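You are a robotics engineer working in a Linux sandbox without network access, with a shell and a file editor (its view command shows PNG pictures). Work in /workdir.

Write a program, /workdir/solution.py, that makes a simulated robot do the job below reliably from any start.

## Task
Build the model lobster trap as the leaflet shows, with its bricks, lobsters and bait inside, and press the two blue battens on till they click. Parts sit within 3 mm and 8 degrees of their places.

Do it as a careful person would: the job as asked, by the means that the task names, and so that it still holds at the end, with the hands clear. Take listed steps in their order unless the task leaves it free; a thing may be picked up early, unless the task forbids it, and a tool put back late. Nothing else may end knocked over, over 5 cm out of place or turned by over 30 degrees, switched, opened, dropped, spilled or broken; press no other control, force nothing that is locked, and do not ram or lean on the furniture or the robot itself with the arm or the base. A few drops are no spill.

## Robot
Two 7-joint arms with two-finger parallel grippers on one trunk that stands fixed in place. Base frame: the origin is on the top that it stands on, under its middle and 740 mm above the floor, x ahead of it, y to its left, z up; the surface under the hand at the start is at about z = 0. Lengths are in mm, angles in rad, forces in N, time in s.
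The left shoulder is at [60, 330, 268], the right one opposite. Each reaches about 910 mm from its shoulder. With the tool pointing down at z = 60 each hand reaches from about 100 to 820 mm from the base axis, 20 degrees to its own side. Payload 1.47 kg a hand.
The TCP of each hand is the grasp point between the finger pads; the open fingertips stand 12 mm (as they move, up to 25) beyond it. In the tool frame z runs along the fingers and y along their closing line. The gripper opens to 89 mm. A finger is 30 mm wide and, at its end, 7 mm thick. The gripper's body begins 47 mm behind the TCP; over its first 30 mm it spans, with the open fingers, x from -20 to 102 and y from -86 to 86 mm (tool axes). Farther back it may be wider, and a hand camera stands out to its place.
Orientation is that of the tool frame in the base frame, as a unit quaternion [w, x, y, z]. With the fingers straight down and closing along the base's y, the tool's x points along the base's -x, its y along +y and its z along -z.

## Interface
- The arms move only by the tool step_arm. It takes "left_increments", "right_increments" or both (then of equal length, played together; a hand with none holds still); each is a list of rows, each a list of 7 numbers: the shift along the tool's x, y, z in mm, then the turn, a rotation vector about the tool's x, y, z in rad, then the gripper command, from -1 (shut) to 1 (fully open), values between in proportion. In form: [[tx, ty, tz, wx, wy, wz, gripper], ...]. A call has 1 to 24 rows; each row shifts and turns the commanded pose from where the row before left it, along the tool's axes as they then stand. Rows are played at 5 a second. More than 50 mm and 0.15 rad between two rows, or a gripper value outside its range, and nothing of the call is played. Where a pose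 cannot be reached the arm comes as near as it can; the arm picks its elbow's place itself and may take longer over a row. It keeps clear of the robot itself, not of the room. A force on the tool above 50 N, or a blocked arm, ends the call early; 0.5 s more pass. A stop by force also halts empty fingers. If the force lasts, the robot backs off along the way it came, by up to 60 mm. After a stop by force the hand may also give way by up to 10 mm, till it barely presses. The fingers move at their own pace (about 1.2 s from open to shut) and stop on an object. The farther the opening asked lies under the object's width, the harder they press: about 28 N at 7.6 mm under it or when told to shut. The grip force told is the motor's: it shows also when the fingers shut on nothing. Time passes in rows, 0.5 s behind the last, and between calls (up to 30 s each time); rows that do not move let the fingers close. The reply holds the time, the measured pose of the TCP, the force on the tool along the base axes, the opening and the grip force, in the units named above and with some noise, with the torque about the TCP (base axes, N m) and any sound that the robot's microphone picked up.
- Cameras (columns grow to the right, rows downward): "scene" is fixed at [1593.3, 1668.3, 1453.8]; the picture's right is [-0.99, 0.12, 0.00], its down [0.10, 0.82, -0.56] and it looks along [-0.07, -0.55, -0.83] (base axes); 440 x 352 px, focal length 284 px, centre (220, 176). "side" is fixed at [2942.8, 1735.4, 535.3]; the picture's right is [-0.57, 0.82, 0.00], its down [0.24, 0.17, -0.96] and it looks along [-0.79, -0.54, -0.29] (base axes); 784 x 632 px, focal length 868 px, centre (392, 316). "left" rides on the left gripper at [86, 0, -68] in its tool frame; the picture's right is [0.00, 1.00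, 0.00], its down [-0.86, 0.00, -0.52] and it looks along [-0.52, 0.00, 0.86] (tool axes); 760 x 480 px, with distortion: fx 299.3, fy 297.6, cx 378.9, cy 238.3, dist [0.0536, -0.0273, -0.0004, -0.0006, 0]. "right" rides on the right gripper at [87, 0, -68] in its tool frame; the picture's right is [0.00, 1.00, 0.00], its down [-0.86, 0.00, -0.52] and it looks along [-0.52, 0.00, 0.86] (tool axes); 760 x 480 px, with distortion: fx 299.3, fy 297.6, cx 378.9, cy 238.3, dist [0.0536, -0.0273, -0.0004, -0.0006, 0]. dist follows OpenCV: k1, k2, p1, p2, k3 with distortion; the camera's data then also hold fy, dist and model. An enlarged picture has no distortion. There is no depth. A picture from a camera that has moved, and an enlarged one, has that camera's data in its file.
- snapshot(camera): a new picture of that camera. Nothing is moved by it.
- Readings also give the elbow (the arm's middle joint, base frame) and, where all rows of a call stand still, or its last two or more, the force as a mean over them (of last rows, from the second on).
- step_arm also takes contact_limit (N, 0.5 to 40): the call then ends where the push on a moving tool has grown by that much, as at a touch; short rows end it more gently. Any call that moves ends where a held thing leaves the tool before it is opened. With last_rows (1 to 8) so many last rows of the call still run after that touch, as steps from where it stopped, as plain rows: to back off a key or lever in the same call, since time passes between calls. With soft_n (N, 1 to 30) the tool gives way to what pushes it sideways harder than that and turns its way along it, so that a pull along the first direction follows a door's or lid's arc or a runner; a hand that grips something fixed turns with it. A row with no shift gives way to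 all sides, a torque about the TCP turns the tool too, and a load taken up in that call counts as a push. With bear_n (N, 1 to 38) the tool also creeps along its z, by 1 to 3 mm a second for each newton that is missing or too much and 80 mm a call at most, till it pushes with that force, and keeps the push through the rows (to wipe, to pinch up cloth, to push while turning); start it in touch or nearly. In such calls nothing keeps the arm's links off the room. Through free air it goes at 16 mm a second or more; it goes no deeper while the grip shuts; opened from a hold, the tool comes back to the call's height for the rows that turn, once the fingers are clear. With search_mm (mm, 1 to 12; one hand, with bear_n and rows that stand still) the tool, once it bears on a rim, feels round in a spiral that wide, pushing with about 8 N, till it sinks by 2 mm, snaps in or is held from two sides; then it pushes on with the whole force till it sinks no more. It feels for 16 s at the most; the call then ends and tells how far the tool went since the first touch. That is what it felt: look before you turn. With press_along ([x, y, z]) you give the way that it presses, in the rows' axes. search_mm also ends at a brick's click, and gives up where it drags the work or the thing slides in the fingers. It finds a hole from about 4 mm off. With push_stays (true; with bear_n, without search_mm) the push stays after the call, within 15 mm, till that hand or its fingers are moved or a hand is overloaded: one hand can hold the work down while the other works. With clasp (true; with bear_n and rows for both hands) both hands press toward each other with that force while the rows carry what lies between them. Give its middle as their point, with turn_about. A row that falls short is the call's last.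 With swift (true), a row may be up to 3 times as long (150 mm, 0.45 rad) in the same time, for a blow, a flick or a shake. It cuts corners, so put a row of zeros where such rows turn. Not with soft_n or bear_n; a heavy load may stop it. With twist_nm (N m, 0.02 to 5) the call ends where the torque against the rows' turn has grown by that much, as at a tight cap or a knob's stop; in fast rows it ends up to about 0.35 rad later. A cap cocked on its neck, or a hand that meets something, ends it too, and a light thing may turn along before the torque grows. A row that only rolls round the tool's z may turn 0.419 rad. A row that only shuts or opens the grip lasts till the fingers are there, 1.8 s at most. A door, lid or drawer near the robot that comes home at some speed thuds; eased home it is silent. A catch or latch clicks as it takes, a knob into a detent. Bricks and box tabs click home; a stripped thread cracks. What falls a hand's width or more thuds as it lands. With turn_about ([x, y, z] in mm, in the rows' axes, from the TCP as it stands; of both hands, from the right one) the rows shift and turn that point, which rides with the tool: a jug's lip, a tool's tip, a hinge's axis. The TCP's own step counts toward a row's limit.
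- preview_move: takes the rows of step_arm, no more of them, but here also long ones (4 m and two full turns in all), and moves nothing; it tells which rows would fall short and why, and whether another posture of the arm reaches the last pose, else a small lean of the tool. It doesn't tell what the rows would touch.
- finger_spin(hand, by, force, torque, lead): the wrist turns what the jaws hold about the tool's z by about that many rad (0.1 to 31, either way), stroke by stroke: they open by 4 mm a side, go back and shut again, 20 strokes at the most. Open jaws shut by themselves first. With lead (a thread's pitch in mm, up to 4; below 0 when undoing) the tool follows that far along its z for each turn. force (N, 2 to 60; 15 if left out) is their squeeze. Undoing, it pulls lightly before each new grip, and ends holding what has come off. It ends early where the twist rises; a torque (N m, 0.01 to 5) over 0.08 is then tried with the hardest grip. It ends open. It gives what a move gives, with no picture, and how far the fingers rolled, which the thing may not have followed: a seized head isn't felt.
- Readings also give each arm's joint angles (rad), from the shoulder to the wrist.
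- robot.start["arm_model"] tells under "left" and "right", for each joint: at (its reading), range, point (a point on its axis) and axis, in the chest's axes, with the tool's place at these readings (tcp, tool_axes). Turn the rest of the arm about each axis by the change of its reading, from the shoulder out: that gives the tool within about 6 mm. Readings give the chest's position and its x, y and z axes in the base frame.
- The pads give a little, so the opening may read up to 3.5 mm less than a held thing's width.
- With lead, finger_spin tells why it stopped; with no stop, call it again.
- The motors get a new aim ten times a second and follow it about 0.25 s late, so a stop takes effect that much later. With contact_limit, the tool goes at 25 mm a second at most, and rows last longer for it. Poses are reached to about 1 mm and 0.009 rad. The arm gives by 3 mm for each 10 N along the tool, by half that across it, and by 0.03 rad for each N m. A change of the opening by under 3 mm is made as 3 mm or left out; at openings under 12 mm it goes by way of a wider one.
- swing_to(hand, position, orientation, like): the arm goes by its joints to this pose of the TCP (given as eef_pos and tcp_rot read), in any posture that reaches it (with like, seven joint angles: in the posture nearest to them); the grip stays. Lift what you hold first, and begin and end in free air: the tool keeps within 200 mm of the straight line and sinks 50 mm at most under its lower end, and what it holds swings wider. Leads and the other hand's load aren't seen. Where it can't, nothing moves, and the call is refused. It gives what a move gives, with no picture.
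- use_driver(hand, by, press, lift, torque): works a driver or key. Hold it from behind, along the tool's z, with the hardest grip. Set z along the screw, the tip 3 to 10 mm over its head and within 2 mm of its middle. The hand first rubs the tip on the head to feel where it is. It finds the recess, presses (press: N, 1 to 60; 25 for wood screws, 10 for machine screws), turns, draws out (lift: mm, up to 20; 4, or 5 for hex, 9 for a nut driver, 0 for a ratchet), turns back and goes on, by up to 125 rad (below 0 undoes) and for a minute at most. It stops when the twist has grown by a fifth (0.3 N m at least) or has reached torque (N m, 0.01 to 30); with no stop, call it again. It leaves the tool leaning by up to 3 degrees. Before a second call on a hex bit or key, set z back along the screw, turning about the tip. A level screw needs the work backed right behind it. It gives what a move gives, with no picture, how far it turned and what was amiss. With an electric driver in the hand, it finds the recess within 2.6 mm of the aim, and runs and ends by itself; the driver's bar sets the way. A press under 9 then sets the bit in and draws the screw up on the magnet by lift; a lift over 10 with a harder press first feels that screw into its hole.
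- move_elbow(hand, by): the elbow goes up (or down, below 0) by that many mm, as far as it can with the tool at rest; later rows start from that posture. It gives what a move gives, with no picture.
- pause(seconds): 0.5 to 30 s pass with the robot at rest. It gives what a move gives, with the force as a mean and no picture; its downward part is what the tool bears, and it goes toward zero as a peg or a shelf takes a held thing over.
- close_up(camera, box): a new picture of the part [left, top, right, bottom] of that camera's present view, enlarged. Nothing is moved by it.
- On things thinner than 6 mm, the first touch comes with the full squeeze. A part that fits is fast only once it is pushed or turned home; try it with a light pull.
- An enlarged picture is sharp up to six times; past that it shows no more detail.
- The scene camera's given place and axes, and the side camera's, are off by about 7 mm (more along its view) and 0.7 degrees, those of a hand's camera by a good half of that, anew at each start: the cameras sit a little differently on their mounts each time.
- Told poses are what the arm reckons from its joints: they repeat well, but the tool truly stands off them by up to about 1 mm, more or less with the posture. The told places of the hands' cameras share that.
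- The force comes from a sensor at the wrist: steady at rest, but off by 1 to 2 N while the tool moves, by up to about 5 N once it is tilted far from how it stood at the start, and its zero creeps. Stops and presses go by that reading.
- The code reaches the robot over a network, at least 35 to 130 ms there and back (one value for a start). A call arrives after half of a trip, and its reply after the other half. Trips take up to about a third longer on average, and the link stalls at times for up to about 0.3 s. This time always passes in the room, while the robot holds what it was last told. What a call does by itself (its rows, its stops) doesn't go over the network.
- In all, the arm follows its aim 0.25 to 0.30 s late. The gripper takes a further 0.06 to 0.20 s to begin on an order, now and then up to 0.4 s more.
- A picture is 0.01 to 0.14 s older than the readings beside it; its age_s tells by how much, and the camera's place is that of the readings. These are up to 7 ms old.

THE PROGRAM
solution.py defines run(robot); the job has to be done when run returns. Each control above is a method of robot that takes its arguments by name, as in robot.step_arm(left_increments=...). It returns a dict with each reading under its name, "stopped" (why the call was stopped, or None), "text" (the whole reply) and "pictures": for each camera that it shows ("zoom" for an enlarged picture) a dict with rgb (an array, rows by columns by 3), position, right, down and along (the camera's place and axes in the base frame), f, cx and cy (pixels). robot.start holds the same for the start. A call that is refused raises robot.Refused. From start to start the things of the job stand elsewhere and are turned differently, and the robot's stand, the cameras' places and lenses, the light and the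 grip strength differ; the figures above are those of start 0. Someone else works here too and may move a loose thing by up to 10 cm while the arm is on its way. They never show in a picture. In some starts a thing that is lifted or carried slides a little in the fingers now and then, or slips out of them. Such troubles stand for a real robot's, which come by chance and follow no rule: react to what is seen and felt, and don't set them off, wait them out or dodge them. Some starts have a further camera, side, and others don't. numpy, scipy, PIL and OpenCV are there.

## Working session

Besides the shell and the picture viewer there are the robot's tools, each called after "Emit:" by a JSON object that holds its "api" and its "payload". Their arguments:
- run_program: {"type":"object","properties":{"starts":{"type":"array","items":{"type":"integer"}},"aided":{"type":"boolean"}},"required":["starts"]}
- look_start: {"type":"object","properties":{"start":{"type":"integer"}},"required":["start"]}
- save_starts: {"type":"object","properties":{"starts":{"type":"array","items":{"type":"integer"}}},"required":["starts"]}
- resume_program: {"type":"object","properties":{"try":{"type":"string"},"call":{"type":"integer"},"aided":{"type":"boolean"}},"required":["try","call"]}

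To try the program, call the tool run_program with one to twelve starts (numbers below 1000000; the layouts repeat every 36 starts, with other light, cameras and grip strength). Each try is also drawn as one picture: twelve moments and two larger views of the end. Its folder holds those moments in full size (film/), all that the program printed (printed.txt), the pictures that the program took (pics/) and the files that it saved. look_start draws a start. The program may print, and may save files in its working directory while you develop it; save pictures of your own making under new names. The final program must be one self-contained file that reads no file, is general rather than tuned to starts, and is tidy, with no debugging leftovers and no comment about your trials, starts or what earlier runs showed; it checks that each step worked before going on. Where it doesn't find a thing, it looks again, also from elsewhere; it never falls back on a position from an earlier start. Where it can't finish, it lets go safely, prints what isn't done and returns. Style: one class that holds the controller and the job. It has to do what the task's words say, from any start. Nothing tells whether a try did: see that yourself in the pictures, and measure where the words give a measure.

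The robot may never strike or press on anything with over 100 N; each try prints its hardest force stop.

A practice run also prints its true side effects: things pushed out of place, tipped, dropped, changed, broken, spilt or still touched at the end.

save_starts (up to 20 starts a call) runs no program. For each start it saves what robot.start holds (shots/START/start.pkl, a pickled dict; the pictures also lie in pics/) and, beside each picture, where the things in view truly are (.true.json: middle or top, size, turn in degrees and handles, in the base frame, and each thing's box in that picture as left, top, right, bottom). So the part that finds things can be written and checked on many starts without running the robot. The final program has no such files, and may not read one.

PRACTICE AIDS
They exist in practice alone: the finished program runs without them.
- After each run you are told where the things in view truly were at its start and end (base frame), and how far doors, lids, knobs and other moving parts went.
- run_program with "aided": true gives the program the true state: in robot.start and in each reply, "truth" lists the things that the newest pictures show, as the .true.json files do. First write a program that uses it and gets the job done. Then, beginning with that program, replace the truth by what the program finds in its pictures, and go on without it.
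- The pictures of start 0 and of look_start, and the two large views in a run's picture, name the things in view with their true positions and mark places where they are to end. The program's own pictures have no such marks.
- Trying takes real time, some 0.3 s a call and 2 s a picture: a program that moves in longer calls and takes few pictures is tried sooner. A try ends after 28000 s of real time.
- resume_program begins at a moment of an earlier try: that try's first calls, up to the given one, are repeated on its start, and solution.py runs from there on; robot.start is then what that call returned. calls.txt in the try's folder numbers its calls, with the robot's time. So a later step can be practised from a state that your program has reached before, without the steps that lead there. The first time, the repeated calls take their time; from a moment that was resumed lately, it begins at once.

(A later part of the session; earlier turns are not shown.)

```bash
cd /workdir && sed -n 301,600p src/d_sight.py
```

```text
    return (total / weights).astype(np.float32)


def table_outline(views, area):
    """The outline of the table's top, a little widened."""
    top = (plan_view(views, area, 0, ("table", "tray"))[..., 2] > 0.1).astype(np.uint8)
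    top = cv2.dilate(cv2.erode(top, np.ones((5, 5))), np.ones((17, 17)))
    _, labels, stats, _ = cv2.connectedComponentsWithStats(top)
    sizes = stats[1:, cv2.CC_STAT_AREA]
    cells = np.argwhere(np.isin(labels, 1 + np.flatnonzero(sizes > 0.15 * sizes.max(initial=0))))[:, ::-1]
    return area.min(0) + CELL * cv2.convexHull(np.float32(cells))[:, 0] if len(cells) else area


def top_view(form, rest):
    """What shows of a resting shape from above: level edges (place, normal), and points of its top."""
    eye = apply(rest, form.middle) + Z * 1e5
    edges = form.edges[facing_edges(form, apply(invert(rest), eye))]
    for above, growth in ((0, -0.25), (20, 0.5)):
        edges = edges[~hidden(eye, apply(rest, mouths(edges)) + Z * above, [(form, rest, growth)])]
    tangents = edges[:, 3:6] @ rest[:3, :3].T
    level = np.abs(tangents[:, 2]) < 0.7
    ground = relief([(form, shifted(rest, Z * 100))], eye, form.radius, CELL, 0)
    top = np.c_[ground.corner + CELL * np.argwhere(ground.heights > 0), ground.heights[ground.heights > 0] - 100]
    return apply(rest, edges[level, :3]), unit(np.cross(Z, tangents[level])), top


def sightings(form, rest, period, views, area, most, blur):
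    """Likely poses of a shape that lies as in rest, shifted and turned by up to a period, the best first."""
    points, normals, top = top_view(form, rest)
    level = np.median(points[:, 2]) if period else apply(rest, form.middle)[2]
    plan = cv2.GaussianBlur(plan_view(views, area, level, form.hue), (0, 0), blur)
    corner, middle = area.min(0), apply(rest, form.middle) * (1, 1, 0)
    inside = cv2.fillConvexPoly(np.zeros(plan.shape[:2], np.float32), ((area - corner) / CELL).astype(np.int32), 1)
    if ((plan[..., 2] + 0.5) * inside).max() < 0.3:
        return []
    reach = np.linalg.norm((points - middle)[:, :2], axis=1).max()
    half = int(reach / CELL) + 3
    plan = cv2.copyMakeBorder(plan, half, half, half, half, cv2.BORDER_CONSTANT)
    found = []
    for yaw in np.linspace(0, period, int(period * reach / (7 * blur)) + 1, endpoint=False):
        spin = pose(yaw=yaw) @ pose(-middle)
        template = np.zeros((2 * half + 1, 2 * half + 1, 3), np.float32)
        for places, channels, values in ((points, slice(0, 2), doubled(normals @ spin[:3, :3].T)), (top, 2, 0.7)):
            columns, rows = np.rint(apply(spin, places)[:, :2] / CELL).astype(int).T + half
            np.add.at(template[..., channels], (rows, columns), values / len(places))
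        score = cv2.matchTemplate(plan, template, cv2.TM_CCORR) * inside
        rows, columns = np.nonzero((score == cv2.dilate(score, np.ones((7, 7)))) & (score > 0.07))
        for k in np.argsort(-score[rows, columns])[:most]:
            place = (corner[0] + CELL * columns[k], corner[1] + CELL * rows[k], 0)
            found.append((score[rows[k], columns[k]], pose(place) @ spin @ rest))
    return sorted(found, key=lambda item: -item[0])


def pose_gap(sort, first, second):
    """How far (mm) a part's corners lie apart in two poses, in its nearest like turn."""
    corners = sort.shape.corners * (0, 0, 1) if sort.round else sort.shape.corners
    return min(np.linalg.norm(apply(first @ flip, corners) - apply(second, corners), axis=1).max() for flip in sort.flips)


def overlap(form, where, bodies):
    """Whether a shape, without its pegs, runs well into one of the bodies."""
    points = np.vstack([form.inner, thinned(form.edges[:, :3], 300)])
    points = apply(where, points[points[:, 2] >= 0])
    for body, place, *_ in bodies:
        if np.linalg.norm(apply(place, body.middle) - apply(where, form.middle)) < body.radius + form.radius:
            depth = depth_in(body.solids, apply(invert(place), points))
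            if (depth > 1.5).mean() > 0.02 or (depth > -2).mean() > 0.6:
                return True
    return False


def standing_doubt(sort, where, shift, loose):
    """The sigma of a thing on the table; a loose one may also lean."""
    spin = 0 if sort.round and abs(where[2, 2]) > 0.9 else min(1.3 * shift / sort.shape.radius, 0.2)
    rise, tilt = (4, min(7 / sort.shape.radius, 0.25)) if loose else (0.3, 0.004)
    return doubt(where, shift, rise, spin, tilt, sort.shape.middle)


def free_doubt(form, where, shift):
    """The sigma of a shape whose points may be off by about a distance in any way."""
    sigma = np.diag(np.r_[np.full(3, shift), np.minimum(shift / spread_of(form), 0.25)])
    sigma[:3, 3:] = np.cross(form.middle, sigma[3:, 3:]).T
    return sigma


def held_doubt(sort, tool, held, slide, aside):
    """The sigma of a part that may have slid down between the pads, or aside; held is its pose in the tool's axes."""
    wobble = 0.04 if sort.name == "lobster" else 0.01
    pitch = max(slide, aside) * min(1.5 / sort.shape.radius, 0.025)
    ways = np.array([Z, tool[2, :3] * (1, 0, 1)]) * slide
    scales = np.diag([0, 0, 0, wobble, pitch, wobble])
    scales[:3, :3] = np.linalg.cholesky(np.diag([aside, 0.6, 0.5]) ** 2 + ways.T @ ways / 2)
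    return doubt(held, 1, 1, 1, 1, invert(held)[:3, 3]) @ scales


def grade(fit):
    return fit.share + 0.4 * min(fit.tint, 1.5 * fit.share)


def settle(sort, fit, views, others):
    """A freely fitted part, refitted as lying in one of its resting ways where the views allow that."""
    middle, options = apply(fit.pose, sort.shape.middle), []
    for rest in sort.usual + sort.rests:
        for flip in sort.flips:
            axes = (fit.pose @ flip)[:3, :3]
            if sort.round and abs(rest[2, 2]) < 0.5:
                axes = axes @ turn(Z * (np.arctan2(axes[2, 1], axes[2, 0]) - np.arctan2(rest[2, 1], rest[2, 0])))
            up = axes @ rest[2, :3]
            height = apply(rest, sort.shape.middle)[2]
            if up[2] > 0.97 and abs(height - middle[2]) < 4:
                axes = turn(unit(np.cross(up, Z)) * np.arccos(min(up[2], 1))) @ axes
                options.append((up[2], pose(np.r_[middle[:2], height] - axes @ sort.shape.middle, axes)))
    if options:
        start = max(options, key=lambda option: option[0])[1]
        flat = fit_pose(sort.shape, start, views, others, standing_doubt(sort, start, 1.5, False))
        if grade(flat) > grade(fit) - 0.04:
            return flat
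    return fit


def locate(sort, count, views, area, others):
    """The best fits of up to count things of a sort that lie in a usual way and run into none of the other bodies."""
    form, starts = sort.shape, []
    blur, shift = (0.6, 3.5 if sort.round else 2.4) if sort.seats else (1.8, 13)
    for rest in sort.usual:
        upright_ = abs(rest[2, 2]) > 0.9
        mirrored = any(np.allclose((rest @ flip @ invert(rest))[:3, :3], turn(Z * np.pi), atol=0.01) for flip in sort.flips)
        period = 0 if sort.round and upright_ else np.pi if mirrored else 2 * np.pi
        picked = []
        for score, where in sightings(form, rest, period, views, area, 3 * count + 6, blur)[:300]:
            if all(pose_gap(sort, where, earlier) > 8 + 0.1 * form.radius for _, earlier in picked):
                if not overlap(form, where, others):
                    picked.append((score, where))
                    if len(picked) == 2 * count + 2:
                        break
        starts += picked
    loose, fits = form.radius < 75 and form.colours != WOOD, []
    for _, where in sorted(starts, key=lambda start: -start[0])[:3 * count + 3]:
        fit = fit_pose(form, where, views, others, standing_doubt(sort, where, shift, loose))
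        fits.append(settle(sort, fit, views, others) if loose else fit)
    return best_apart(form, fits, others)


def best_apart(form, fits, others):
    """The fits that run neither into the other bodies nor into better fits, the best first."""
    chosen = []
    for fit in sorted(fits, key=grade, reverse=True):
        if not overlap(form, fit.pose, others + [(form, earlier.pose) for earlier in chosen]):
            chosen.append(fit)
    return chosen


# ---------------------------------------------------------------- finding a part that has fallen

def unexplained(view, form, others):
    """A view's edge field and the share of a shape's colour, ever more shrunk, without what other bodies account for."""
    kept, shaded = np.ones((2, *view.smooth.shape[:2]), np.float32)
    for body, where, _ in others:
        index = visible_edges(view, body, where, [each for each in others if each[1] is not where], 3000)
        pixels, depth = project(view, apply(where, body.edges[index, :3]))
        for pixel, radius in zip(np.rint(pixels).astype(int).tolist(), 2.2 * view.f / depth):
            cv2.circle(kept, pixel, int(radius + 0.5), 0, -1)
        for part in body.solids if set(body.colours) & set(form.colours) else ():
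            pixels, depth = project(view, apply(where, part.corners))
            if depth.min() > 20:
                cv2.fillConvexPoly(shaded, cv2.convexHull(pixels.astype(np.int32)), 0.5)
    colour = colour_map(view, form.colours) * shaded * free_pixels(view) / 255
    maps = [np.dstack([edge_map(view, 0) * (kept * cv2.dilate(colour, np.ones((5, 5))))[..., None], colour])]
    for _ in range(5):
        maps.append(cv2.pyrDown(maps[-1]))
    return maps


def spread_of(form):
    """How far (mm) a shape's points move for a turn of one radian about each of its axes."""
    spread = form.edges[:, :3].var(0)
    return np.sqrt(spread.sum() - spread)


def spun(axes, vectors):
    return axes @ Rotation.from_rotvec(vectors).as_matrix().astype(np.float32)


def come_to_rest(form, places, axes, ground, rng):
    """Lets copies of a shape tip over on a height map, their middles above the places. Gives middles and axes."""
    points = np.vstack([rng.permutation(form.corners)[:16], rng.permutation(form.edges[:, :3])[:int(form.radius / 3) + 16]])
    points, spread, rows = np.float32(points - form.middle), spread_of(form), np.arange(len(axes))
    offsets, heights = np.float32((places - ground.corner) / ground.step + 0.5), np.float32(ground.heights)
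    lowest_z, lowest_axes = np.full(len(axes), np.inf), axes.copy()
    for step in 0.6 * spread.mean() * 0.7 ** np.arange(12):
        x, y, z = (axes[:, k] @ points.T for k in range(3))
        needed = heights[np.int32(x / ground.step + offsets[:, :1]), np.int32(y / ground.step + offsets[:, 1:])] - z
        support = needed.argmax(1)
        lower = needed[rows, support] < lowest_z
        lowest_z[lower], lowest_axes[lower] = needed[rows, support][lower], axes[lower]
        axes = spun(axes, step * unit(np.cross(points[support], axes[:, 2]) / spread) / np.maximum(spread, step))
    return np.float32(np.c_[places, lowest_z]), lowest_axes


def rough_scores(form, middles, axes, views, maps, blur, most):
    """How well many poses of a shape agree with what is unexplained in the views; blur is in mm."""
    rng = np.random.default_rng(most)
    edges, inner = np.float32(rng.permutation(form.edges)[:most]), rng.permutation(form.inner)[:most // 4]
    points = np.float32(np.vstack([edges[:, :3], edges[:, :3] + edges[:, 3:6], inner]) - form.middle)
    edge, tint, edge_count, count = 0, 0, 0.1 * most, len(edges)
    for view, levels in zip(views, maps):
        eyes = ((np.float32(view.pose[:3, 3]) - middles)[:, None] @ axes)[:, 0]
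        first, second = (eyes @ edges[:, k:k + 3].T > (points[:count] * edges[:, k:k + 3]).sum(1) for k in (6, 9))
        facing = np.where(edges[:, 12] > 0, first | second, first ^ second)
        back = np.float32(view.pose[:3, :3].T) @ axes
        x, y, z = (back[:, k] @ points.T - (back[:, k] * eyes).sum(1, keepdims=True) for k in range(3))
        x, y = x / z, y / z
        dx, dy = (each[:, count:2 * count] - each[:, :count] for each in (x, y))
        shrink = 2 ** int(np.clip(np.rint(np.log2(blur * view.f / np.median(z[:, 0]))), 0, 5))
        columns, rows = (np.delete(each, np.s_[count:2 * count], 1) * float(view.f / shrink) + float(centre / shrink)
                         for each, centre in zip((x, y), view.centre))
        field = cv2.remap(levels[shrink.bit_length() - 1], columns, rows, cv2.INTER_LINEAR)
        along = (field[:, :count, 0] * (dy * dy - dx * dx) - 2 * field[:, :count, 1] * dx * dy) / (dx * dx + dy * dy + 1e-12)
        edge, edge_count, tint = edge + (along * facing).sum(1), edge_count + facing.sum(1), tint + field[:, count:, 2].mean(1)
    return edge / edge_count + 0.3 * tint / len(views)


def locate_fallen(sort, views, area, others):
    """The best fits of a part that lies in any way on the table or on the other bodies."""
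    form, rng, count = sort.shape, np.random.default_rng(0), 12000
    low, high, blur = area.min(0), area.max(0), min(5, form.radius / 10)
    ground = relief([each[:2] for each in others], (low + high) / 2, (high - low).max() / 2 + form.radius + 30, 3, 1.5)
    maps = [unexplained(view, form, others) for view in views]

    def dropped(places):
        return come_to_rest(form, places, np.float32(Rotation.from_quat(rng.normal(size=(len(places), 4))).as_matrix()),
                            ground, rng)

    def ranked(batches, blur_, most):
        """The best of each set of like poses."""
        order = np.argsort(-np.concatenate([rough_scores(form, *batch, views, maps, blur_, most) for batch in batches]))
        places, turned = (np.concatenate(each)[order[:count]] for each in zip(*batches))
        keys = np.rint(np.c_[places / (4 * blur), 3 * turned[..., 2], 3 * turned[..., 0] * (not sort.round)])
        best = np.sort(np.unique(keys, axis=0, return_index=True)[1])[:2000]
        return places[best], turned[best]

    middles, axes = ranked([dropped(rng.uniform(low, high, (count, 2))) for _ in range(int(np.prod(high - low) / 3e4) + 1)], 5, 48)
    middles, axes = ranked([(middles, axes), dropped(middles[np.arange(count) % 60, :2] + rng.uniform(-4, 4, (count, 2)))], blur, 240)
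    for kept, step in ((400, blur), (200, 0.7 * blur), (100, 0.5 * blur), (60, 0.3 * blur), (40, 0.2 * blur)):
        parents = np.arange(count // 2) % min(kept, len(axes))
        shifts, turns = np.float32(rng.normal(size=(2, len(parents), 3)) * step * rng.random((len(parents), 1)))
        middles, axes = ranked([(middles[parents] + shifts, spun(axes[parents], turns / spread_of(form)))], 0.7 * step, 240)
    starts = []
    for middle, turned in zip(middles[:60], map(upright, axes)):
        where = pose(middle - turned @ form.middle, turned)
        if all(pose_gap(sort, where, earlier) > 5 for earlier in starts):
            starts.append(where)
    fits = [fit_pose(form, where, views, others, free_doubt(form, where, 2)) for where in starts[:int(4 + 400 / form.radius)]]
    return best_apart(form, [settle(sort, fit, views, others) for fit in sorted(fits, key=grade)[-3:]], others)


def mount_errors(sights, floor):
    """The twists by which the two cameras sit off their told places, and the floor's pose.

    Sights are (hand, told camera pose, the floor's fit in that picture).
    """
    hands = sorted({hand for hand, _, _ in sights})
    weights = []
    for _, told, fit in sights:
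        step = invert(fit.pose) @ told
        carry = np.block([[step[:3, :3], np.cross(step[:3, 3], step[:3, :3].T).T], [np.zeros((3, 3)), step[:3, :3]]])
        arm = carry * np.repeat([0.4, 0.0008], 3)
        weights.append(np.linalg.cholesky(np.linalg.inv(np.linalg.inv(fit.evidence + np.eye(6) * 1e-4) + arm @ arm.T)).T)

    def misses(values):
        mounts, place = dict(zip(hands, values[3:].reshape(-1, 6))), twisted(floor, np.r_[values[:2], 0, 0, 0, values[2]])
        rows = [weight @ twist_between(fit.pose, told @ invert(twisted(told, mounts[hand])) @ place)
                for (hand, told, fit), weight in zip(sights, weights)]
        return np.concatenate(rows + [mount / np.repeat([4, 0.008], 3) / 2 for mount in mounts.values()])

    scales = np.r_[1, 1, 0.005, np.tile(np.repeat([1, 0.002], 3), len(hands))]
    values = least_squares(misses, np.zeros(len(scales)), x_scale=scales, loss="soft_l1").x
    return dict(zip(hands, values[3:].reshape(-1, 6))), twisted(floor, np.r_[values[:2], 0, 0, 0, values[2]])
```

```bash
cd /workdir && cat src/e_plan.py; cat src/z_dev.py
```

```text
# ---------------------------------------------------------------- choosing how to hold a part

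STEEPEST = np.radians(54)


def slack_opening(width):
    """The least opening that lets a part go."""
    return max(width + 5, 13)


@lru_cache(maxsize=None)
def holds_of(name):
    """The ways to hold a kind of part, in groups of one orientation: tool axes, TCP places and costs (part's frame),
    a few samples of the holds, and the sample that stands for each hold."""
    groups = []
    for way in KINDS[name].grips:
        tip, start = tip_depth(way.width), Y if way.axis[2] else Z
        for angle in np.arange(24) * np.pi / 12:
            for sign in SIDES:
                along = turn(way.axis * angle) @ start
                axes = np.c_[np.cross(sign * way.axis, along), sign * way.axis, along]
                x, _, z = ((way.points - way.target) @ axes).T
                slide, depth = (a.ravel() for a in np.meshgrid(way.slides, np.arange(-4, 20.0)))
                under = (np.abs(x - slide[:, None]) < 15) & (z < depth[:, None] - 0.4) & (z > depth[:, None] - 40)
                cover = under.sum(1) / min(len(x), 150)
                good = (cover > 0.3) & (depth < z[np.abs(x) < 20].max() + 4.5)
                cost = 1.2 * (1 - np.minimum(under.sum(1) / under[good].sum(1).max(initial=1), 1)) + np.abs(slide) / 30
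                places = way.target + np.c_[slide, 0 * slide, depth - tip] @ axes.T
                if good.any():
                    _, samples, sample_of = np.unique(np.rint(slide[good] / 27), return_index=True, return_inverse=True)
                    groups.append(Record(width=way.width, axes=axes, places=places[good], samples=samples, sample_of=sample_of,
                                         costs=(cost + way.width / 100 - 0.004 * depth)[good]))
    return groups


def like_poses(sort, where):
    """The poses in which a part would look the same."""
    if not sort.round:
        return [where @ flip for flip in sort.flips]
    count = 12 if abs(where[2, 2]) > 0.9 else 2
    return [where @ pose(yaw=np.arctan2(where[2, 1], where[2, 0]) + 2 * np.pi * k / count) for k in range(count)]


def lowest(points, cell):
    """Of the points over each cell of the ground, the lowest."""
    points = points[np.argsort(points[:, 2])]
    return points[np.unique(np.floor(points[:, :2] / cell) @ (1, 1000), return_index=True)[1]]


def grounds_at(bodies, point):
    """Height maps round a point for fingers in a tight spot, for fingers with room, and for the rest of the hand."""
    return [relief(bodies, point, half, step, growth) for half, step, growth in ((120, 1, 1.2), (120, 1, 4.5), (300, 3, 7))]


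def hand_room(grounds, width, axes, places):
    """For a hand at these places: whether it is free, and whether there is room to open wider."""
    fingers, rest = (lowest(points @ axes.T, cell) + places[:, None]
                     for points, cell in zip(hand_points(width, slack_opening(width)), (2.0, 6.0)))
    free = (headroom(grounds[0], fingers) > 1.4) & (headroom(grounds[2], rest) > 7)
    return free, headroom(grounds[1], fingers) > 1.4


def reach_costs(arm, tools, tall):
    """The cost of having an arm at these tool poses and a little above them.
    Its links must keep off the tall balls, and its hand off the columns under the shoulders."""
    raised = tools.copy()
    raised[:, 2, 3] = np.maximum(tools[:, 2, 3] + 60, 200)
    joints, room = postures(arm, np.concatenate([tools, raised]))
    room, gap = (each.reshape(2, -1).min(0) for each in (room, ball_gap(link_balls(arm, joints)[:, 1:], tall)))
    aside = ball_gap(moved_balls(tools, HAND_BALLS), COLUMN_BALLS)
    across = np.maximum(0, -tools[:, 1, 3] * np.sign(arm.points[0, 1])) / 300
    costs = across + 2 * np.maximum(0, 0.5 - room) + np.maximum(0, 1 - gap / 20) + np.maximum(0, 2.5 - aside / 16)
    return np.where((room > 0.12) & (gap > 6) & (aside > 0), costs, np.inf)


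def stance(sort, place, grounds, tall, arms, shunned, among=None):
    """One end of a transfer, where a part has a pose. It holds, for each hand and group of holds, each hold's cost
    at the best of the like poses and which pose that is. Shunned are tool poses that have failed."""
    poses, tried, tools = like_poses(sort, place), [], []
    for g, group in enumerate(holds_of(sort.name)):
        for w, where in enumerate(poses) if among is None or any(g in costs for costs in among.costs.values()) else ():
            axes = where[:3, :3] @ group.axes
            tilt = np.arccos(np.clip(-axes[2, 2], -1, 1))
            if tilt < STEEPEST:
                places = apply(where, group.places)
                free, roomy = hand_room(grounds, group.width, axes, places)
                if free.any():
                    costs = np.where(free, np.where(roomy, 0, 0.3) + 1.2 * tilt, np.inf)
                    costs += sum(np.linalg.norm(places - tool[:3, 3], axis=1) < 7
                                 for tool in shunned if (axes * tool[:3, :3]).sum() > 2.95)
                    tried.append((g, w, costs, len(tools) + group.sample_of))
                    tools += [pose(each, axes) for each in places[group.samples]]
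    result = {hand: {} for hand in arms}
    for hand, arm in arms.items() if tried else ():
        reach = reach_costs(arm, np.array(tools), tall)
        for g, w, costs, index in tried:
            best, which = result[hand].get(g, (np.inf, 0))
            result[hand][g] = np.minimum(best, costs + reach[index]), np.where(costs + reach[index] < best, w, which)
    return Record(where=place, poses=poses, grounds=grounds, costs=result)


@lru_cache(maxsize=None)
def widest_opening(name, g, k):
    """How wide the fingers may open at a hold for the part's own sake; 0 if the hand would run into the part."""
    group, edges = holds_of(name)[g], KINDS[name].shape.edges
    points = apply(invert(pose(group.places[k], group.axes)), thinned(edges[:, :3], 900))
    least, wide = slack_opening(group.width), min(group.width + 10, OPEN)
    if depth_in(finger_solids(group.width, least), points).max() > 0.5 or \
            depth_in(body_solids(group.width) + CAMERA_SOLIDS, points).max() > -4:
        return 0
    return max(wide, least) if depth_in(finger_solids(wide, wide), points).max() < -2.5 else least


def transfers(sort, take, give, hands):
    """Ways to bring a part from one stance to another in one grip, the best first."""
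    groups, ranked = holds_of(sort.name), []
    for hand in hands:
        for g in take.costs[hand].keys() & give.costs[hand].keys():
            costs = groups[g].costs + take.costs[hand][g][0] + give.costs[hand][g][0]
            ranked += [(costs[k], hand, g, k) for k in np.flatnonzero(np.isfinite(costs))]
    for cost, hand, g, k in sorted(ranked):
        if widest_opening(sort.name, g, k):
            group, start = groups[g], take.poses[take.costs[hand][g][1][k]]
            hold = pose(group.places[k], group.axes)
            tool = start @ hold
            roomy = hand_room(take.grounds, group.width, tool[:3, :3], tool[None, :3, 3])[1][0]
            yield Record(cost=cost, hand=hand, hold=hold, width=group.width, flip=invert(take.where) @ start,
                         tool=tool, goal=give.poses[give.costs[hand][g][1][k]],
                         opening=widest_opening(sort.name, g, k) if roomy else slack_opening(group.width))


def hands_apart(first, second):
    """Whether the hand that ends one transfer in the air is clear of the hand that begins the next one."""
    step, opened = invert(first.goal @ first.hold) @ second.tool, slack_opening(first.width)
    points = np.vstack([thinned(part, 250) for part in hand_points(second.width, second.opening)])
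    solids = finger_solids(first.width, opened) + body_solids(opened) + CAMERA_SOLIDS
    return step[2, 2] < 0.4 and depth_in(solids, apply(step, points)).max() < -10


def backed(tool, distance):
    """A tool pose, moved upward along the faces of the fingers."""
    across = tool[:3, 1]
    return shifted(tool, distance * unit(Z - across * across[2]))


def placed(sort, axes, point):
    """The pose of a part that is turned so and has its middle at a point."""
    return pose(point - axes @ sort.shape.middle, axes)


# ---- dev tail
import pickle as _pk, time as _t, traceback as _tb, resource as _rs, os as _os
cv2.setNumThreads(1)
np.set_printoptions(precision=2, suppress=True, linewidth=200)
_L = open('log.txt', 'w'); _F = open('fits.pkl', 'wb'); _P = _pk.Pickler(_F); _S = Record(calls=0, pics=0, depth=0, t=0, T0=_t.time(), fits=0, quiet=0)
def _log(*a):
    print('%d %.0f %.0f %.0f' % (_S.calls + CALL0, _S.t, _t.process_time(), _t.time() - _S.T0), ' ' * _S.depth, *a, file=_L, flush=True)
def _name(form):
    return next((n for n, k in KINDS.items() if k.shape is form), 'trap')
_fit = fit_pose
def fit_pose(form, start, views, others, sigma):
    f = _fit(form, start, views, others, sigma)
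    if not _S.quiet:
        _P.dump((form, start, [(v.n, v.pose, v.cast) for v in views], list(others), sigma, f)); _F.flush()
        d = apply(f.pose, form.middle) - apply(start, form.middle)
        _log('#%d' % _S.fits, _name(form), [v.n for v in views], 'sh %.2f ti %.2f n %d' % (f.share, f.tint, f.count), 'd', d, 'deg', np.degrees(turn_vector(f.pose[:3, :3] @ start[:3, :3].T)))
        _S.fits += 1
    return f
def _finder(inner, label):
    def outer(sort, *a):
        _S.quiet += 1; r = inner(sort, *a); _S.quiet -= 1; views = a[-3]
        if r: _P.dump((sort.shape, r[0].pose, [(v.n, v.pose, v.cast) for v in views], list(a[-1]), a[-2], r[0])); _F.flush(); _S.fits += 1
        _log(label, '#%d' % (_S.fits - 1) if r else '', sort.name, [v.n for v in views], ' '.join('%.2f/%.2f%s' % (f.share, f.tint, apply(f.pose, sort.shape.middle).round()) for f in r[:STOCK.get(sort.name, 1) + 1]))
        return r
    return outer
locate, locate_fallen = _finder(locate, 'locate'), _finder(locate_fallen, 'fallen')
_view_of = view_of
def view_of(picture, blockers):
    v = _view_of(picture, blockers); v.n = _S.pics; _S.pics += 1
    _P.dump(Record(n=v.n, picture={k: x for k, x in picture.items() if k != 'rgb'}, blockers=blockers)); _F.flush()
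    return v
def _traced(name):
    inner = getattr(TrapBuilder, name)
    def outer(self, *a, **k):
        _log(name, *[x if isinstance(x, (str, int, float)) else getattr(x, 'name', None) or (x[:3, 3] if getattr(x, 'shape', 0) == (4, 4) else x if getattr(x, 'shape', 0) == (3,) else '') for x in a]); _S.depth += 1
        try:
            return inner(self, *a, **k)
        except (Setback, DeadEnd) as e:
            if not getattr(e, 'told', 0): _log('SETBACK', e); e.told = 1
            raise
        finally:
            _S.depth -= 1
    setattr(TrapBuilder, name, outer)
for _n in 'survey review search fit_in fetch pick hand_over handover detour insert lower press confirm watch park swing inspect release set_down recover stand_back'.split():
    _traced(_n)
class Dev(TrapBuilder):
    dropping = None
    def call(self, control, **a):
        class Spy:
            Refused = robot_.Refused
            def __getattr__(_, name):
                def go(**a):
                    try: r = getattr(robot_, name)(**a)
                    except robot_.Refused: _S.calls += 1; raise
                    self.readings.update(r); self.told(name, a, r); return r
                return go
        self.robot = Spy()
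        return super().call(control, **a)
    def told(self, control, a, r):
        _S.calls += 1; _S.t = r.get('time_s', _S.t)
        extra = [l for l in r['text'].split('\n') if not l.startswith(('time_s', 'left_', 'right_', 'chest', 'left joints allow', 'right joints allow'))]
        if control == 'close_up':
            if r.get('truth'): _pk.dump(r['truth'], open('truth%d.pkl' % _S.pics, 'wb'))
            if any(l.startswith('heard') for l in extra): _log('> look', extra)
        else:
            h = a.get('hand') or ('left' if 'left_increments' in a else 'right')
            _log('>', control[:4], h[0], len(a.get(h + '_increments', ())), a.get('contact_limit', a.get('by', '')), np.array(r[h + '_eef_pos']), 'e', twist_between(self.aim[h], self.tool(h))[:3].round(1), 'F', np.array(r[h + '_ft_force']), 'g', r[h + '_finger_gap'], 'q3 %.2f q7 %.2f' % tuple(self.joints(h)[[2, 6]]), 'L%.0f' % ball_gap(link_balls(self.arm[h], self.joints(h)[None])[:, 1:], self.tall())[0], ' | '.join(extra).replace('the force on the tool changed by as much as was asked; the commanded pose now lies on the row\'s line, as far along as the tool got', 'TOUCH')[:300])
    def calibrate(self, views):
        _S.quiet += 1
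        try: super().calibrate(views)
        finally: _S.quiet -= 1
        _log('mount', *[m * (1, 1, 1, 1e3, 1e3, 1e3) for m in self.mount.values()], middle_of(self.floor), *self.cast.values())
    def choose(self, sort, goal):
        thing, plans, final = super().choose(sort, goal)
        for p in plans: _log('plan', p.hand, round(p.cost, 2), p.width, p.opening, middle_of(thing), 'z', p.tool[:3, 2], 'to', apply(p.goal, sort.shape.middle), 'z', (p.goal @ p.hold)[:3, 2], final)
        return thing, plans, final
    def insert(self):
        if self.load.thing.sort.name in DROP:
            DROP.remove(self.load.thing.sort.name); self.dropping = np.random.default_rng(int(abs(self.floor.pose[0, 3]) * 100) + len(DROP)).uniform(0.05, 0.75)
        return super().insert()
    def lower(self, goal, feel_round):
        return super().lower(shifted(goal, turn(Z * _S.calls) @ X * OFFSET * 0 + turn(Z * len(self.built())) @ X * OFFSET), feel_round)
    def play(self, hand, path, **options):
        if self.dropping and self.carries(hand):
            k = int(self.dropping * len(path)) + 1; self.dropping = None; _log('FORCED DROP')
            super().play(hand, path[:k], **options); self.set_fingers(hand, self.load.width + 8); self.set_fingers(hand, 0)
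        return super().play(hand, path, **options)
    def state(self):
        return dict(things=[(t.sort.name, t.pose, t.seat, t.stray) for t in self.things], mount=self.mount, aim=self.aim, opening=self.opening, bare=np.packbits(self.bare_table), bshape=self.bare_table.shape, table=self.table, cast=self.cast,
                    lens={h: {k: (v if k != 'rgb' else v.shape) for k, v in l.items()} for h, l in self.lens.items()}, arm=self.arm, readings={k: v for k, v in self.readings.items() if k.startswith(('left_', 'right_'))})
    def survey(self):
        if STATE is None: super().survey()
    def fit_in(self, sort, seat):
        if any(t.sort is sort and t.seat is not None and pose_gap(sort, t.seat, seat) < 1 for t in self.things): return
        if not self.load: _pk.dump(self.state(), open('state%d.pkl' % (_S.calls + CALL0), 'wb')); _log('STATE', _S.calls + CALL0, 'rss', _rs.getrusage(0).ru_maxrss >> 10)
        if sort.name == UNTIL: raise KeyboardInterrupt
        super().fit_in(sort, seat); _log('DONE', sort.name)
def run(robot):
    global robot_
    robot_ = robot
    if STATE is None: b = Dev(robot)
    else:
        s = _pk.loads(__import__('base64').b64decode(STATE)); b = Dev.__new__(Dev)
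        b.readings, b.arm, b.mount, b.aim, b.opening, b.load = dict(robot.start), s['arm'], s['mount'], s['aim'], s['opening'], None
        b.lens = {h: dict(l, rgb=np.zeros(l['rgb'], np.uint8)) for h, l in s['lens'].items()}
        b.bare_table = np.unpackbits(s['bare'])[:np.prod(s['bshape'])].reshape(s['bshape']) > 0
        b.table, b.cast, b.focus, b.shunned, b.clicked = s['table'], s['cast'], MEETING, [], False
        b.things = [Record(sort=KINDS[t[0]], pose=t[1], seat=t[2], stray=t[3:] == (True,)) for t in s['things']]; b.floor = next(t for t in b.things if t.sort.name == 'floor')
        b.assembly = joined([(t.sort.shape, invert(b.floor.pose) @ t.pose) for t in b.built()])
    try: b.build()
    except KeyboardInterrupt: pass
    except Exception: _log(_tb.format_exc()); print(_tb.format_exc()[-600:])
    _log('END rss', _rs.getrusage(0).ru_maxrss >> 10)
```

```bash
cd /workdir && sed -n 1,440p src/f_job.py
```

```text
# ---------------------------------------------------------------- the controller and the job

HANDS = {"left": 1, "right": -1}
DOWN = np.diag([-1.0, 1.0, -1.0])
REACH = np.array([(60, -760), (920, -760), (920, 760), (60, 760)], np.float32)
CRUISE = 140
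MOST_SWIVEL = 1.3
MEETING = np.array([480.0, 0, 200])
SEEN, SURE = 0.7, 0.85
ATTEMPTS = 10
TRUNK = shape([lathe(0, 0, [(60, 0), (60, 900)], 8)] + [lathe(60, 330 * s, [(65, 0), (65, 300)], 8) for s in SIDES])
FIXTURES = {"leaflet": 1, "tray": 2}
STOCK = {**FIXTURES, **{name: len(KINDS[name].seats) for name in PARTS}}


class Setback(Exception):
    """Something did not go as planned."""


class NoWay(Setback):
    """An arm can't get to a pose."""


class DeadEnd(Exception):
    """The job can't be finished."""


def other(hand):
    return "left" if hand == "right" else "right"


def middle_of(thing):
    return apply(thing.pose, thing.sort.shape.middle)


def corners_of(thing, margin=0):
    """The corners of a thing's bounding box, widened by a margin."""
    corners = thing.sort.shape.corners
    return apply(thing.pose, box(*zip(corners.min(0) - margin, corners.max(0) + margin), spacing=1e3).corners)


def seated(sort, where, seat):
    """Whether a part sits in a seat; a batten stands a little proud till it is pressed."""
    return pose_gap(sort, where, seat) < (4 if sort.name == "batten" else 3)


def levelled(where):
    """The nearest pose that stands level on the table."""
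    return pose(where[:3, 3] * (1, 1, 0), yaw=np.arctan2(where[1, 0], where[0, 0]))


class TrapBuilder:
    """Builds the model lobster trap: one hand carries each part while the camera of the other one watches."""

    def __init__(self, robot):
        start = robot.start
        chest = pose(start["chest position"], upright(np.transpose(start["chest axes"])))
        self.robot = robot
        self.readings = dict(start)
        self.arm = {hand: arm_of(start["arm_model"][hand], chest) for hand in HANDS}
        self.lens = {hand: start["pictures"][hand] for hand in HANDS}
        self.mount = {hand: np.zeros(6) for hand in HANDS}
        self.cast = {hand: np.zeros(2) for hand in HANDS}
        self.aim = {hand: self.tool(hand) for hand in HANDS}
        self.opening = dict.fromkeys(HANDS, OPEN)
        self.things = []
        self.floor = None
        self.assembly = KINDS["floor"].shape
        self.table = REACH
        self.bare_table = None
        self.load = None
        self.focus = MEETING
        self.shunned = []
        self.clicked = False

    # ------------------------------------------------------------ readings and what is known

    def call(self, control, **arguments):
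        """Uses one of the robot's controls, listens for a click, and notices a part that has left the fingers."""
        try:
            reply = getattr(self.robot, control)(**arguments)
        except self.robot.Refused as refusal:
            raise NoWay(f"{control} was refused: {refusal}") from refusal
        self.readings.update(reply)
        heard = " ".join(line for line in reply["text"].splitlines() if line.startswith("heard"))
        self.clicked = self.clicked or "snap" in heard or "click" in heard
        load = self.load
        if load and self.readings[load.hand + "_finger_gap"] < load.gap / 2:
            self.load, self.focus = None, self.tool(load.hand)[:3, 3]
            self.forget([load.thing])
            raise Setback(f"the {load.thing.sort.name} slipped out of the fingers")
        return reply

    def tool(self, hand):
        w, x, y, z = self.readings[hand + "_tcp_rot"]
        return pose(self.readings[hand + "_eef_pos"], Rotation.from_quat([x, y, z, w]).as_matrix())

    def joints(self, hand):
        return np.array(self.readings[hand + "_joint angles"], float)

    def gap(self, hand):
        return int(np.clip(round(self.readings[hand + "_finger_gap"]), 0, OPEN))

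    def carries(self, hand):
        return self.load is not None and self.load.hand == hand

    def bodies(self, *skipped):
        """Shapes and poses of the things that stand somewhere, but for the skipped ones."""
        skipped += (self.load.thing,) if self.load else ()
        return [(thing.sort.shape, thing.pose) for thing in self.things if all(thing is not s for s in skipped)]

    def screens(self, point, *skipped):
        """The bodies that may hide something near a point."""
        return [(form, where, 0) for form, where in self.bodies(*skipped)
                if np.linalg.norm(apply(where, form.middle) - point) < form.radius + 220]

    def loose(self, name=None):
        return [thing for thing in self.things
                if thing.seat is None and thing is not self.floor and name in (None, thing.sort.name)]

    def built(self):
        """The wooden parts of the trap as far as it stands."""
        return [self.floor] + [thing for thing in self.things if thing.seat is not None and thing.sort.shape.colours == WOOD]

    def note(self, sort, where, stray=False):
        self.things.append(Record(sort=sort, pose=where, seat=None, stray=stray))
        return self.things[-1]

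    def forget(self, things):
        self.things = [thing for thing in self.things if all(thing is not lost for lost in things)]

    def move_floor(self, where):
        self.floor.pose = levelled(where)
        for thing in self.things:
            if thing.seat is not None:
                thing.pose = self.floor.pose @ thing.seat

    # ------------------------------------------------------------ moving the arms

    def send(self, hand, rows, **options):
        """Plays twists as rows and tells whether all of them ran."""
        grip = 2 * self.opening[hand] / OPEN - 1
        rows, stopped = [[*map(float, row), grip] for row in rows], None
        for first in range(0, len(rows), 24):
            stopped = stopped or self.call("step_arm", **{hand + "_increments": rows[first:first + 24]}, **options)["stopped"]
        if stopped:
            self.aim[hand] = self.tool(hand)
        return not stopped

    def play(self, hand, path, **options):
        start, self.aim[hand] = self.aim[hand], path[-1]
        return self.send(hand, [twist_between(a, b) for a, b in zip([start] + path, path)], **options)

    def feel_to(self, hand, target, step=5.0, force=8):
        """Moves slowly from where the tool truly is to a pose, and tells whether nothing was touched on the way."""
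        self.aim[hand] = self.tool(hand)
        return self.play(hand, glide(self.aim[hand], target, step), contact_limit=force)

    def set_fingers(self, hand, opening):
        self.opening[hand] = opening
        self.send(hand, np.zeros((1, 6)))

    def outline(self, hand):
        """Points on the hand and on what it carries, in the tool's axes."""
        points = [thinned(part, 250) for part in hand_points(self.gap(hand), self.gap(hand))]
        if self.carries(hand):
            form = self.load.thing.sort.shape
            points.append(apply(self.load.pose, np.vstack([form.corners, thinned(form.edges[:, :3], 150)])))
        return np.vstack(points)

    def lifted(self, hand, tool, level=CRUISE):
        """A tool pose, raised till all of the hand and its load is above a level."""
        return shifted(tool, Z * max(0, level - apply(tool, self.outline(hand))[:, 2].min()))

    def balls(self, hand, joints):
        """Balls that cover an arm with its hand and load, for rows of joint angles."""
        own = HAND_BALLS
        if self.carries(hand):
            corners = corners_of(Record(sort=self.load.thing.sort, pose=self.load.pose))
            own = np.vstack([own, np.c_[corners, np.full(len(corners), 20)]])
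        arm = self.arm[hand]
        return np.concatenate([link_balls(arm, joints), moved_balls(arm_state(arm, joints)[0], own)], 1)

    def tall(self):
        """Balls along the upper edges of the leaflet, which stands as high as the shoulders."""
        points = np.vstack([apply(sheet.pose, sheet.sort.shape.edges[::5, :3]) for sheet in self.loose("leaflet")] + [Z * 1e4])
        return np.pad(points[points[:, 2] > 170], ((0, 0), (0, 1)))

    def surroundings(self):
        """Height maps that keep the hands, and the arms' links, off everything that stands round them."""
        bodies = self.bodies()
        return relief(bodies + [(TRUNK, pose())], (400, 0), 900, 10, 18), relief(bodies, (400, 0), 900, 15, 62)

    def margins(self, hand, tools, joints, grounds, others):
        """For poses of an arm: how far (mm) it stays above the things, off the other arm's balls and off the leaflet."""
        points, balls = self.outline(hand), self.balls(hand, joints)
        links = balls[:, 6:19, :3] - Z * balls[:, 6:19, 3:]
        above = headroom(grounds[0], np.array([apply(tool, points) for tool in tools]))
        return np.minimum(above, headroom(grounds[1], links) + 15), ball_gap(balls, others), ball_gap(balls[:, 1:10], self.tall())

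    def route(self, hand, target, spacing):
        """A path to a pose above the things that the arm can follow freely, at a spacing from the other arm; or None."""
        arm, start, grounds = self.arm[hand], self.aim[hand], self.surroundings()
        others = self.balls(other(hand), self.joints(other(hand))[None])[0]
        _, (spaced,), (offset,) = self.margins(hand, [start], self.joints(hand)[None], grounds, others)
        least = min(0.1, leeway(arm, self.joints(hand)) - 0.01)
        for level, winding in product((CRUISE, 210, 310), (0, 1, -1)):
            up, over = self.lifted(hand, start, level), self.lifted(hand, target, level)
            rise, across = glide(start, up, 25) + [up], glide(up, over, 42, winding) + [over]
            path = rise + across + glide(over, target, 25) + [target]
            joints = follow(arm, self.joints(hand), path)
            if joints is not None and leeway(arm, joints).min() > least and abs(joints[-1, 2]) < MOST_SWIVEL:
                clear, apart, off = self.margins(hand, path, joints, grounds, others)
                if clear[len(rise):].min() > 12 and apart.min() > min(spacing, spaced - 2) and off.min() > min(4, offset - 1):
                    return path
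        return None

    def swing(self, hand, target):
        """Goes to a pose by the joints, into the posture with the elbow on top."""
        x, y, z, w = Rotation.from_matrix(target[:3, :3]).as_quat().tolist()
        like = postures(self.arm[hand], target[None])[0][0].tolist()
        reply = self.call("swing_to", hand=hand, position=target[:3, 3].tolist(), orientation=[w, x, y, z], like=like)
        self.aim[hand] = self.tool(hand) if reply["stopped"] else target
        if reply["stopped"]:
            raise Setback(reply["stopped"])

    def rise(self, hand, level=CRUISE):
        """Lifts the hand straight up, slowly at first, to a level and clear of what stands round it."""
        level = max(level, relief(self.bodies(), self.aim[hand][:3, 3], 45, 5, 5).heights.max() + 15)
        top = self.lifted(hand, self.aim[hand], level)
        heights = np.cumsum(np.minimum(3 * 1.3 ** np.arange(30), 25))
        path = [shifted(self.aim[hand], Z * z) for z in heights[heights < top[2, 3] - self.aim[hand][2, 3]]]
        if not self.play(hand, path + [top, top]):
            raise Setback("the hand was stopped while it rose")
        self.aim[hand] = self.tool(hand)

    def retreat(self, hand):
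        """Draws an empty hand away from what lies between its fingers."""
        if abs(self.aim[hand][2, 1]) > 0.1:
            self.feel_to(hand, backed(self.aim[hand], 100))
        self.rise(hand)

    def raise_elbow(self, hand):
        arm, joints = self.arm[hand], self.joints(hand)
        now, top = arm_state(arm, np.vstack([joints, postures(arm, self.aim[hand][None])[0]]))[1][:, 3, 2]
        tight = ball_gap(link_balls(arm, joints[None])[:, 1:], self.tall())[0] < 45
        if top - now > (2 if tight else 6) and abs(joints[2]) < MOST_SWIVEL:
            self.call("move_elbow", hand=hand, by=float(top - now + 10))

    def travel(self, hand, target, first=True):
        """Goes to a pose above the things. If need be the other arm makes way, and this one swings into a new posture."""
        path, spacing = self.route(hand, target, 20), 20
        if path is None and first and not self.carries(other(hand)):
            crowded = np.linalg.norm((target[:3, 3] - self.arm[other(hand)].points[0])[:2]) < 290
            self.park(other(hand), False, crowded)
            spacing = 0 if crowded else spacing
            path = self.route(hand, target, spacing)
        if path is None:
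            self.rise(hand, 330)
            self.swing(hand, self.lifted(hand, target, 330))
            path = self.route(hand, target, spacing)
        if path is None or not self.play(hand, path) or np.linalg.norm((self.tool(hand) - target)[:3, 3]) > 15:
            self.aim[hand] = self.tool(hand)
            raise NoWay("there is no free way for the arm")
        self.raise_elbow(hand)

    def park(self, hand, first=True, far=False):
        """Takes a hand out of the way; far, the whole arm leans aside and leaves room round its shoulder."""
        place = np.multiply((-20, 790, 490) if far else (380, 520, 380), (1, HANDS[hand], 1))
        options = np.array([pose(place, DOWN, yaw) for yaw in np.arange(12) * np.pi / 6])
        joints, room = postures(self.arm[hand], options)
        target = options[np.argmin(np.abs(joints[:, 6] - self.joints(hand)[6]) + 100 * (room < 0.3))]
        if far:
            self.rise(hand, 330)
            self.swing(hand, target)
        else:
            self.travel(hand, target, first)

    # ------------------------------------------------------------ looking

    def look(self, hand, points=None):
        """A view from a hand's camera, enlarged to hold the points."""
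        lens = self.lens[hand]
        size = np.array(lens["rgb"].shape[1::-1])
        low, high = np.zeros(2), size
        if points is not None:
            local = apply(invert(self.tool(hand) @ CAMERA), points)
            pixels = np.clip(local[:, :2] / np.maximum(local[:, 2:], 1) * lens["f"] + (lens["cx"], lens["cy"]), 0, size)
            half = size / 2 * np.clip(((np.ptp(pixels, axis=0) + 30) / size).max(), 0.2, 1)
            centre = np.clip((pixels.min(0) + pixels.max(0)) / 2, half, size - half)
            low, high = centre - half, centre + half
        box_ = [int(round(value)) for value in (*low, *high)]
        picture = self.call("close_up", camera=hand, box=box_)["pictures"]["zoom"]
        blockers = [(hand_shape(self.gap(each)), self.tool(each), 1.5) for each in HANDS]
        view = view_of(picture, blockers + [(CAMERA_SHAPE, self.tool(other(hand)), 3)])
        view.hand, view.pose, view.cast = hand, twisted(view.told, self.mount[hand]), self.cast[hand]
        return view

    def viewpoints(self, hand, point, distances, elevations, others):
        """The poses from which a hand's camera can look at a point, with the arm's joint angles and leeway there."""
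        tools = np.array([looking(point, distance, heading, np.radians(elevation), 0.1) for distance in distances
                          for elevation in elevations for heading in np.arange(18) * np.pi / 9])
        joints, room = postures(self.arm[hand], tools)
        clear, apart, off = self.margins(hand, tools, joints, self.surroundings(), others)
        good = (room > 0.25) & (clear > 25) & (apart > 35) & (off > 15)
        return tools[good], joints[good], room[good]

    def inspect(self, point, radius, count=3, hands=None):
        """Views of a spot from several sides, taken by the hand that gets round it best."""
        others = self.balls(self.load.hand, self.joints(self.load.hand)[None])[0] if self.load else np.zeros((1, 4))
        for farther, elevation in ((1, 62), (1.3, 50), (1.6, 72)):
            options = {hand: self.viewpoints(hand, point, [farther * max(280, 1.8 * radius)], [elevation], others)
                       for hand in hands or HANDS if not self.carries(hand)}
            hand = max(options, key=lambda each: len(options[each][0]) + np.tanh(HANDS[each] * point[1] / 200) * 4)
            tools, joints, _ = options[hand]
            if len(tools) > 2:
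                break
        order = np.argsort(joints[:, 6] * (1 if self.joints(hand)[6] < 0 else -1))
        self.opening[hand], views = OPEN, []
        for k in sorted({int((n + 0.5) * len(order) / count) for n in range(count)}) if len(order) else ():
            with suppress(NoWay):
                self.travel(hand, tools[order[k]])
                views.append(self.look(hand, point + circle(radius, 12)))
        return views

    def overview(self):
        """Views of the whole table from high above."""
        views = []
        for hand in HANDS:
            self.opening[hand] = OPEN
            self.rise(hand, 360)
        tours = {hand: [looking(np.array([500, side * 270, 0]), 520, np.radians(-side * heading), np.radians(70), 0.1)
                        for heading in (35, 120, 210, 300)] for hand, side in HANDS.items()}
        for hand in sorted(HANDS, key=lambda each: -HANDS[each] * self.aim[each][1, 3]):
            self.swing(hand, tours[hand][0])
        for hand in HANDS:
            for tool in tours[hand]:
                self.travel(hand, tool)
                views.append(self.look(hand))
            self.cast[hand][:] = colour_cast(views[-len(tours[hand]):])
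            self.park(hand)
        return views

    def calibrate(self, views):
        """Learns from views of the floor how the two cameras sit on their mounts."""
        form, where, sights = self.assembly, self.floor.pose, []
        for view in views:
            others = self.screens(where[:3, 3], *self.built())
            fit = fit_pose(form, where, [view], others, doubt(where, 6, 0.5, 0.012, 0.002))
            fit = fit_pose(form, fit.pose, [view], others, doubt(where, 1.5, 2, 0.004, 0.006))
            if fit.count > 200 and fit.share > 0.4:
                fit.pose = view.told @ invert(view.pose) @ fit.pose
                sights.append((view.hand, view.told, fit))
        if len({hand for hand, _, _ in sights}) < 2:
            raise Setback("the cameras don't both show the trap's floor")
        self.mount, where = mount_errors(sights, where)
        self.move_floor(where)
        for view in views:
            view.pose = twisted(view.told, self.mount[view.hand])

    def inset(self, point):
        """How far a point lies inside the table's outline."""
        return cv2.pointPolygonTest(np.float32(self.table), (float(point[0]), float(point[1])), True)

    def in_trap(self, point):
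        return (np.abs(apply(invert(self.floor.pose), point)) < np.abs(self.assembly.corners).max(0))[:2].all()

    def area_round(self, point, radius):
        """The part of the table round a point."""
        disc = np.float32((point + circle(radius, 12))[:, :2])
        size, outline = cv2.intersectConvexConvex(disc, np.float32(self.table))
        return outline.reshape(-1, 2) if size > radius ** 2 / 2 else disc

    def find_floor(self, views, area, least=0.3):
        """Looks for the trap in an area and tells whether it is there."""
        fits = locate(kind("floor", self.assembly, usual=[pose()]), 1, views, area, [])
        if not fits or fits[0].share < least:
            return False
        self.floor = self.floor or self.note(KINDS["floor"], fits[0].pose)
        self.move_floor(fits[0].pose)
        return True

    def missing(self, name):
        return STOCK[name] - sum(thing.sort.name == name for thing in self.things)

    def gather(self, scenes, names, least=SEEN, fallen=False):
        """Looks in scenes (views, area) for the things of these names that aren't known yet. Gives the doubtful finds."""
        added, finds = True, []
        while added:
            others, added, finds = [(form, where, 0) for form, where in self.bodies()], False, []
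            for sort in map(KINDS.get, names):
                for views, area in [scene for scene in scenes if scene[0] and self.missing(sort.name)]:
                    fits = [fit for fit in locate(sort, self.missing(sort.name), views, area, others)
                            if not self.in_trap(apply(fit.pose, sort.shape.middle))]
                    if fallen and sort.seats and not (fits and grade(fits[0]) > SURE + 0.1):
                        fits += locate_fallen(sort, views, area, others)
                    finds += [(sort, fit) for fit in fits if self.inset(apply(fit.pose, sort.shape.middle)) > 10]
            finds.sort(key=lambda find: -grade(find[1]))
            for sort, fit in finds:
                if self.missing(sort.name) and grade(fit) > (SURE if added else least) and \
                        not overlap(sort.shape, fit.pose, self.bodies()):
                    added = bool(self.note(sort, fit.pose, fallen))
        return [Record(sort=sort, pose=fit.pose) for sort, fit in finds if sort.seats and grade(fit) > 0.55]

    def survey(self):
        """Finds the trap's floor, the trays, the leaflet and the parts."""
        self.forget(self.loose())
        wide = self.overview()
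        self.table = table_outline(wide, REACH)
        if not self.find_floor(wide, self.table):
            raise Setback("the trap's floor isn't to be seen")
        self.calibrate(wide)
        self.gather([(wide, self.table)], FIXTURES)
        self.calibrate(wide + [view for hand in HANDS for view in self.inspect(middle_of(self.floor), 160, 2, [hand])])
        self.bare_table = plan_view(wide, REACH, 0, ("table",))[..., 2] > 0.1
        scenes = [(self.inspect(middle_of(tray), 230), self.area_round(middle_of(tray), 340)) for tray in self.loose("tray")]
        self.forget(self.loose("tray"))
        self.gather(scenes, PARTS)
        self.gather(scenes, ("tray",))
        self.gather([(wide, self.table)], ("tray",))

    def review(self, point, radius=200, count=3, least=SURE):
        """Looks afresh at all that stands round a point, and more closely at a doubtful find."""
        point = np.r_[point[:2], 20]
        views = self.inspect(point, radius, count)
        if not views:
            return
        scenes = [(views, self.area_round(point, radius + 60))]
        if np.linalg.norm((middle_of(self.floor) - point)[:2]) < radius + 50:
            fit = self.fit_trap(views, 3, self.floor.pose)
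            if fit.share > 0.5 or not self.find_floor(views, self.area_round(point, radius + 150), max(fit.share + 0.1, 0.4)):
                self.move_floor(fit.pose if fit.share > 0.35 else self.floor.pose)
        near = [thing for thing in self.loose() if np.linalg.norm((middle_of(thing) - point)[:2]) < radius
                and not (self.load and thing is self.load.thing)]
        gone = [thing for thing in near if not (self.refind(thing, views) if thing.stray else self.refit(thing, views, 2))]
        self.forget(gone)
        self.gather(scenes, FIXTURES)
        for thing in gone:
```

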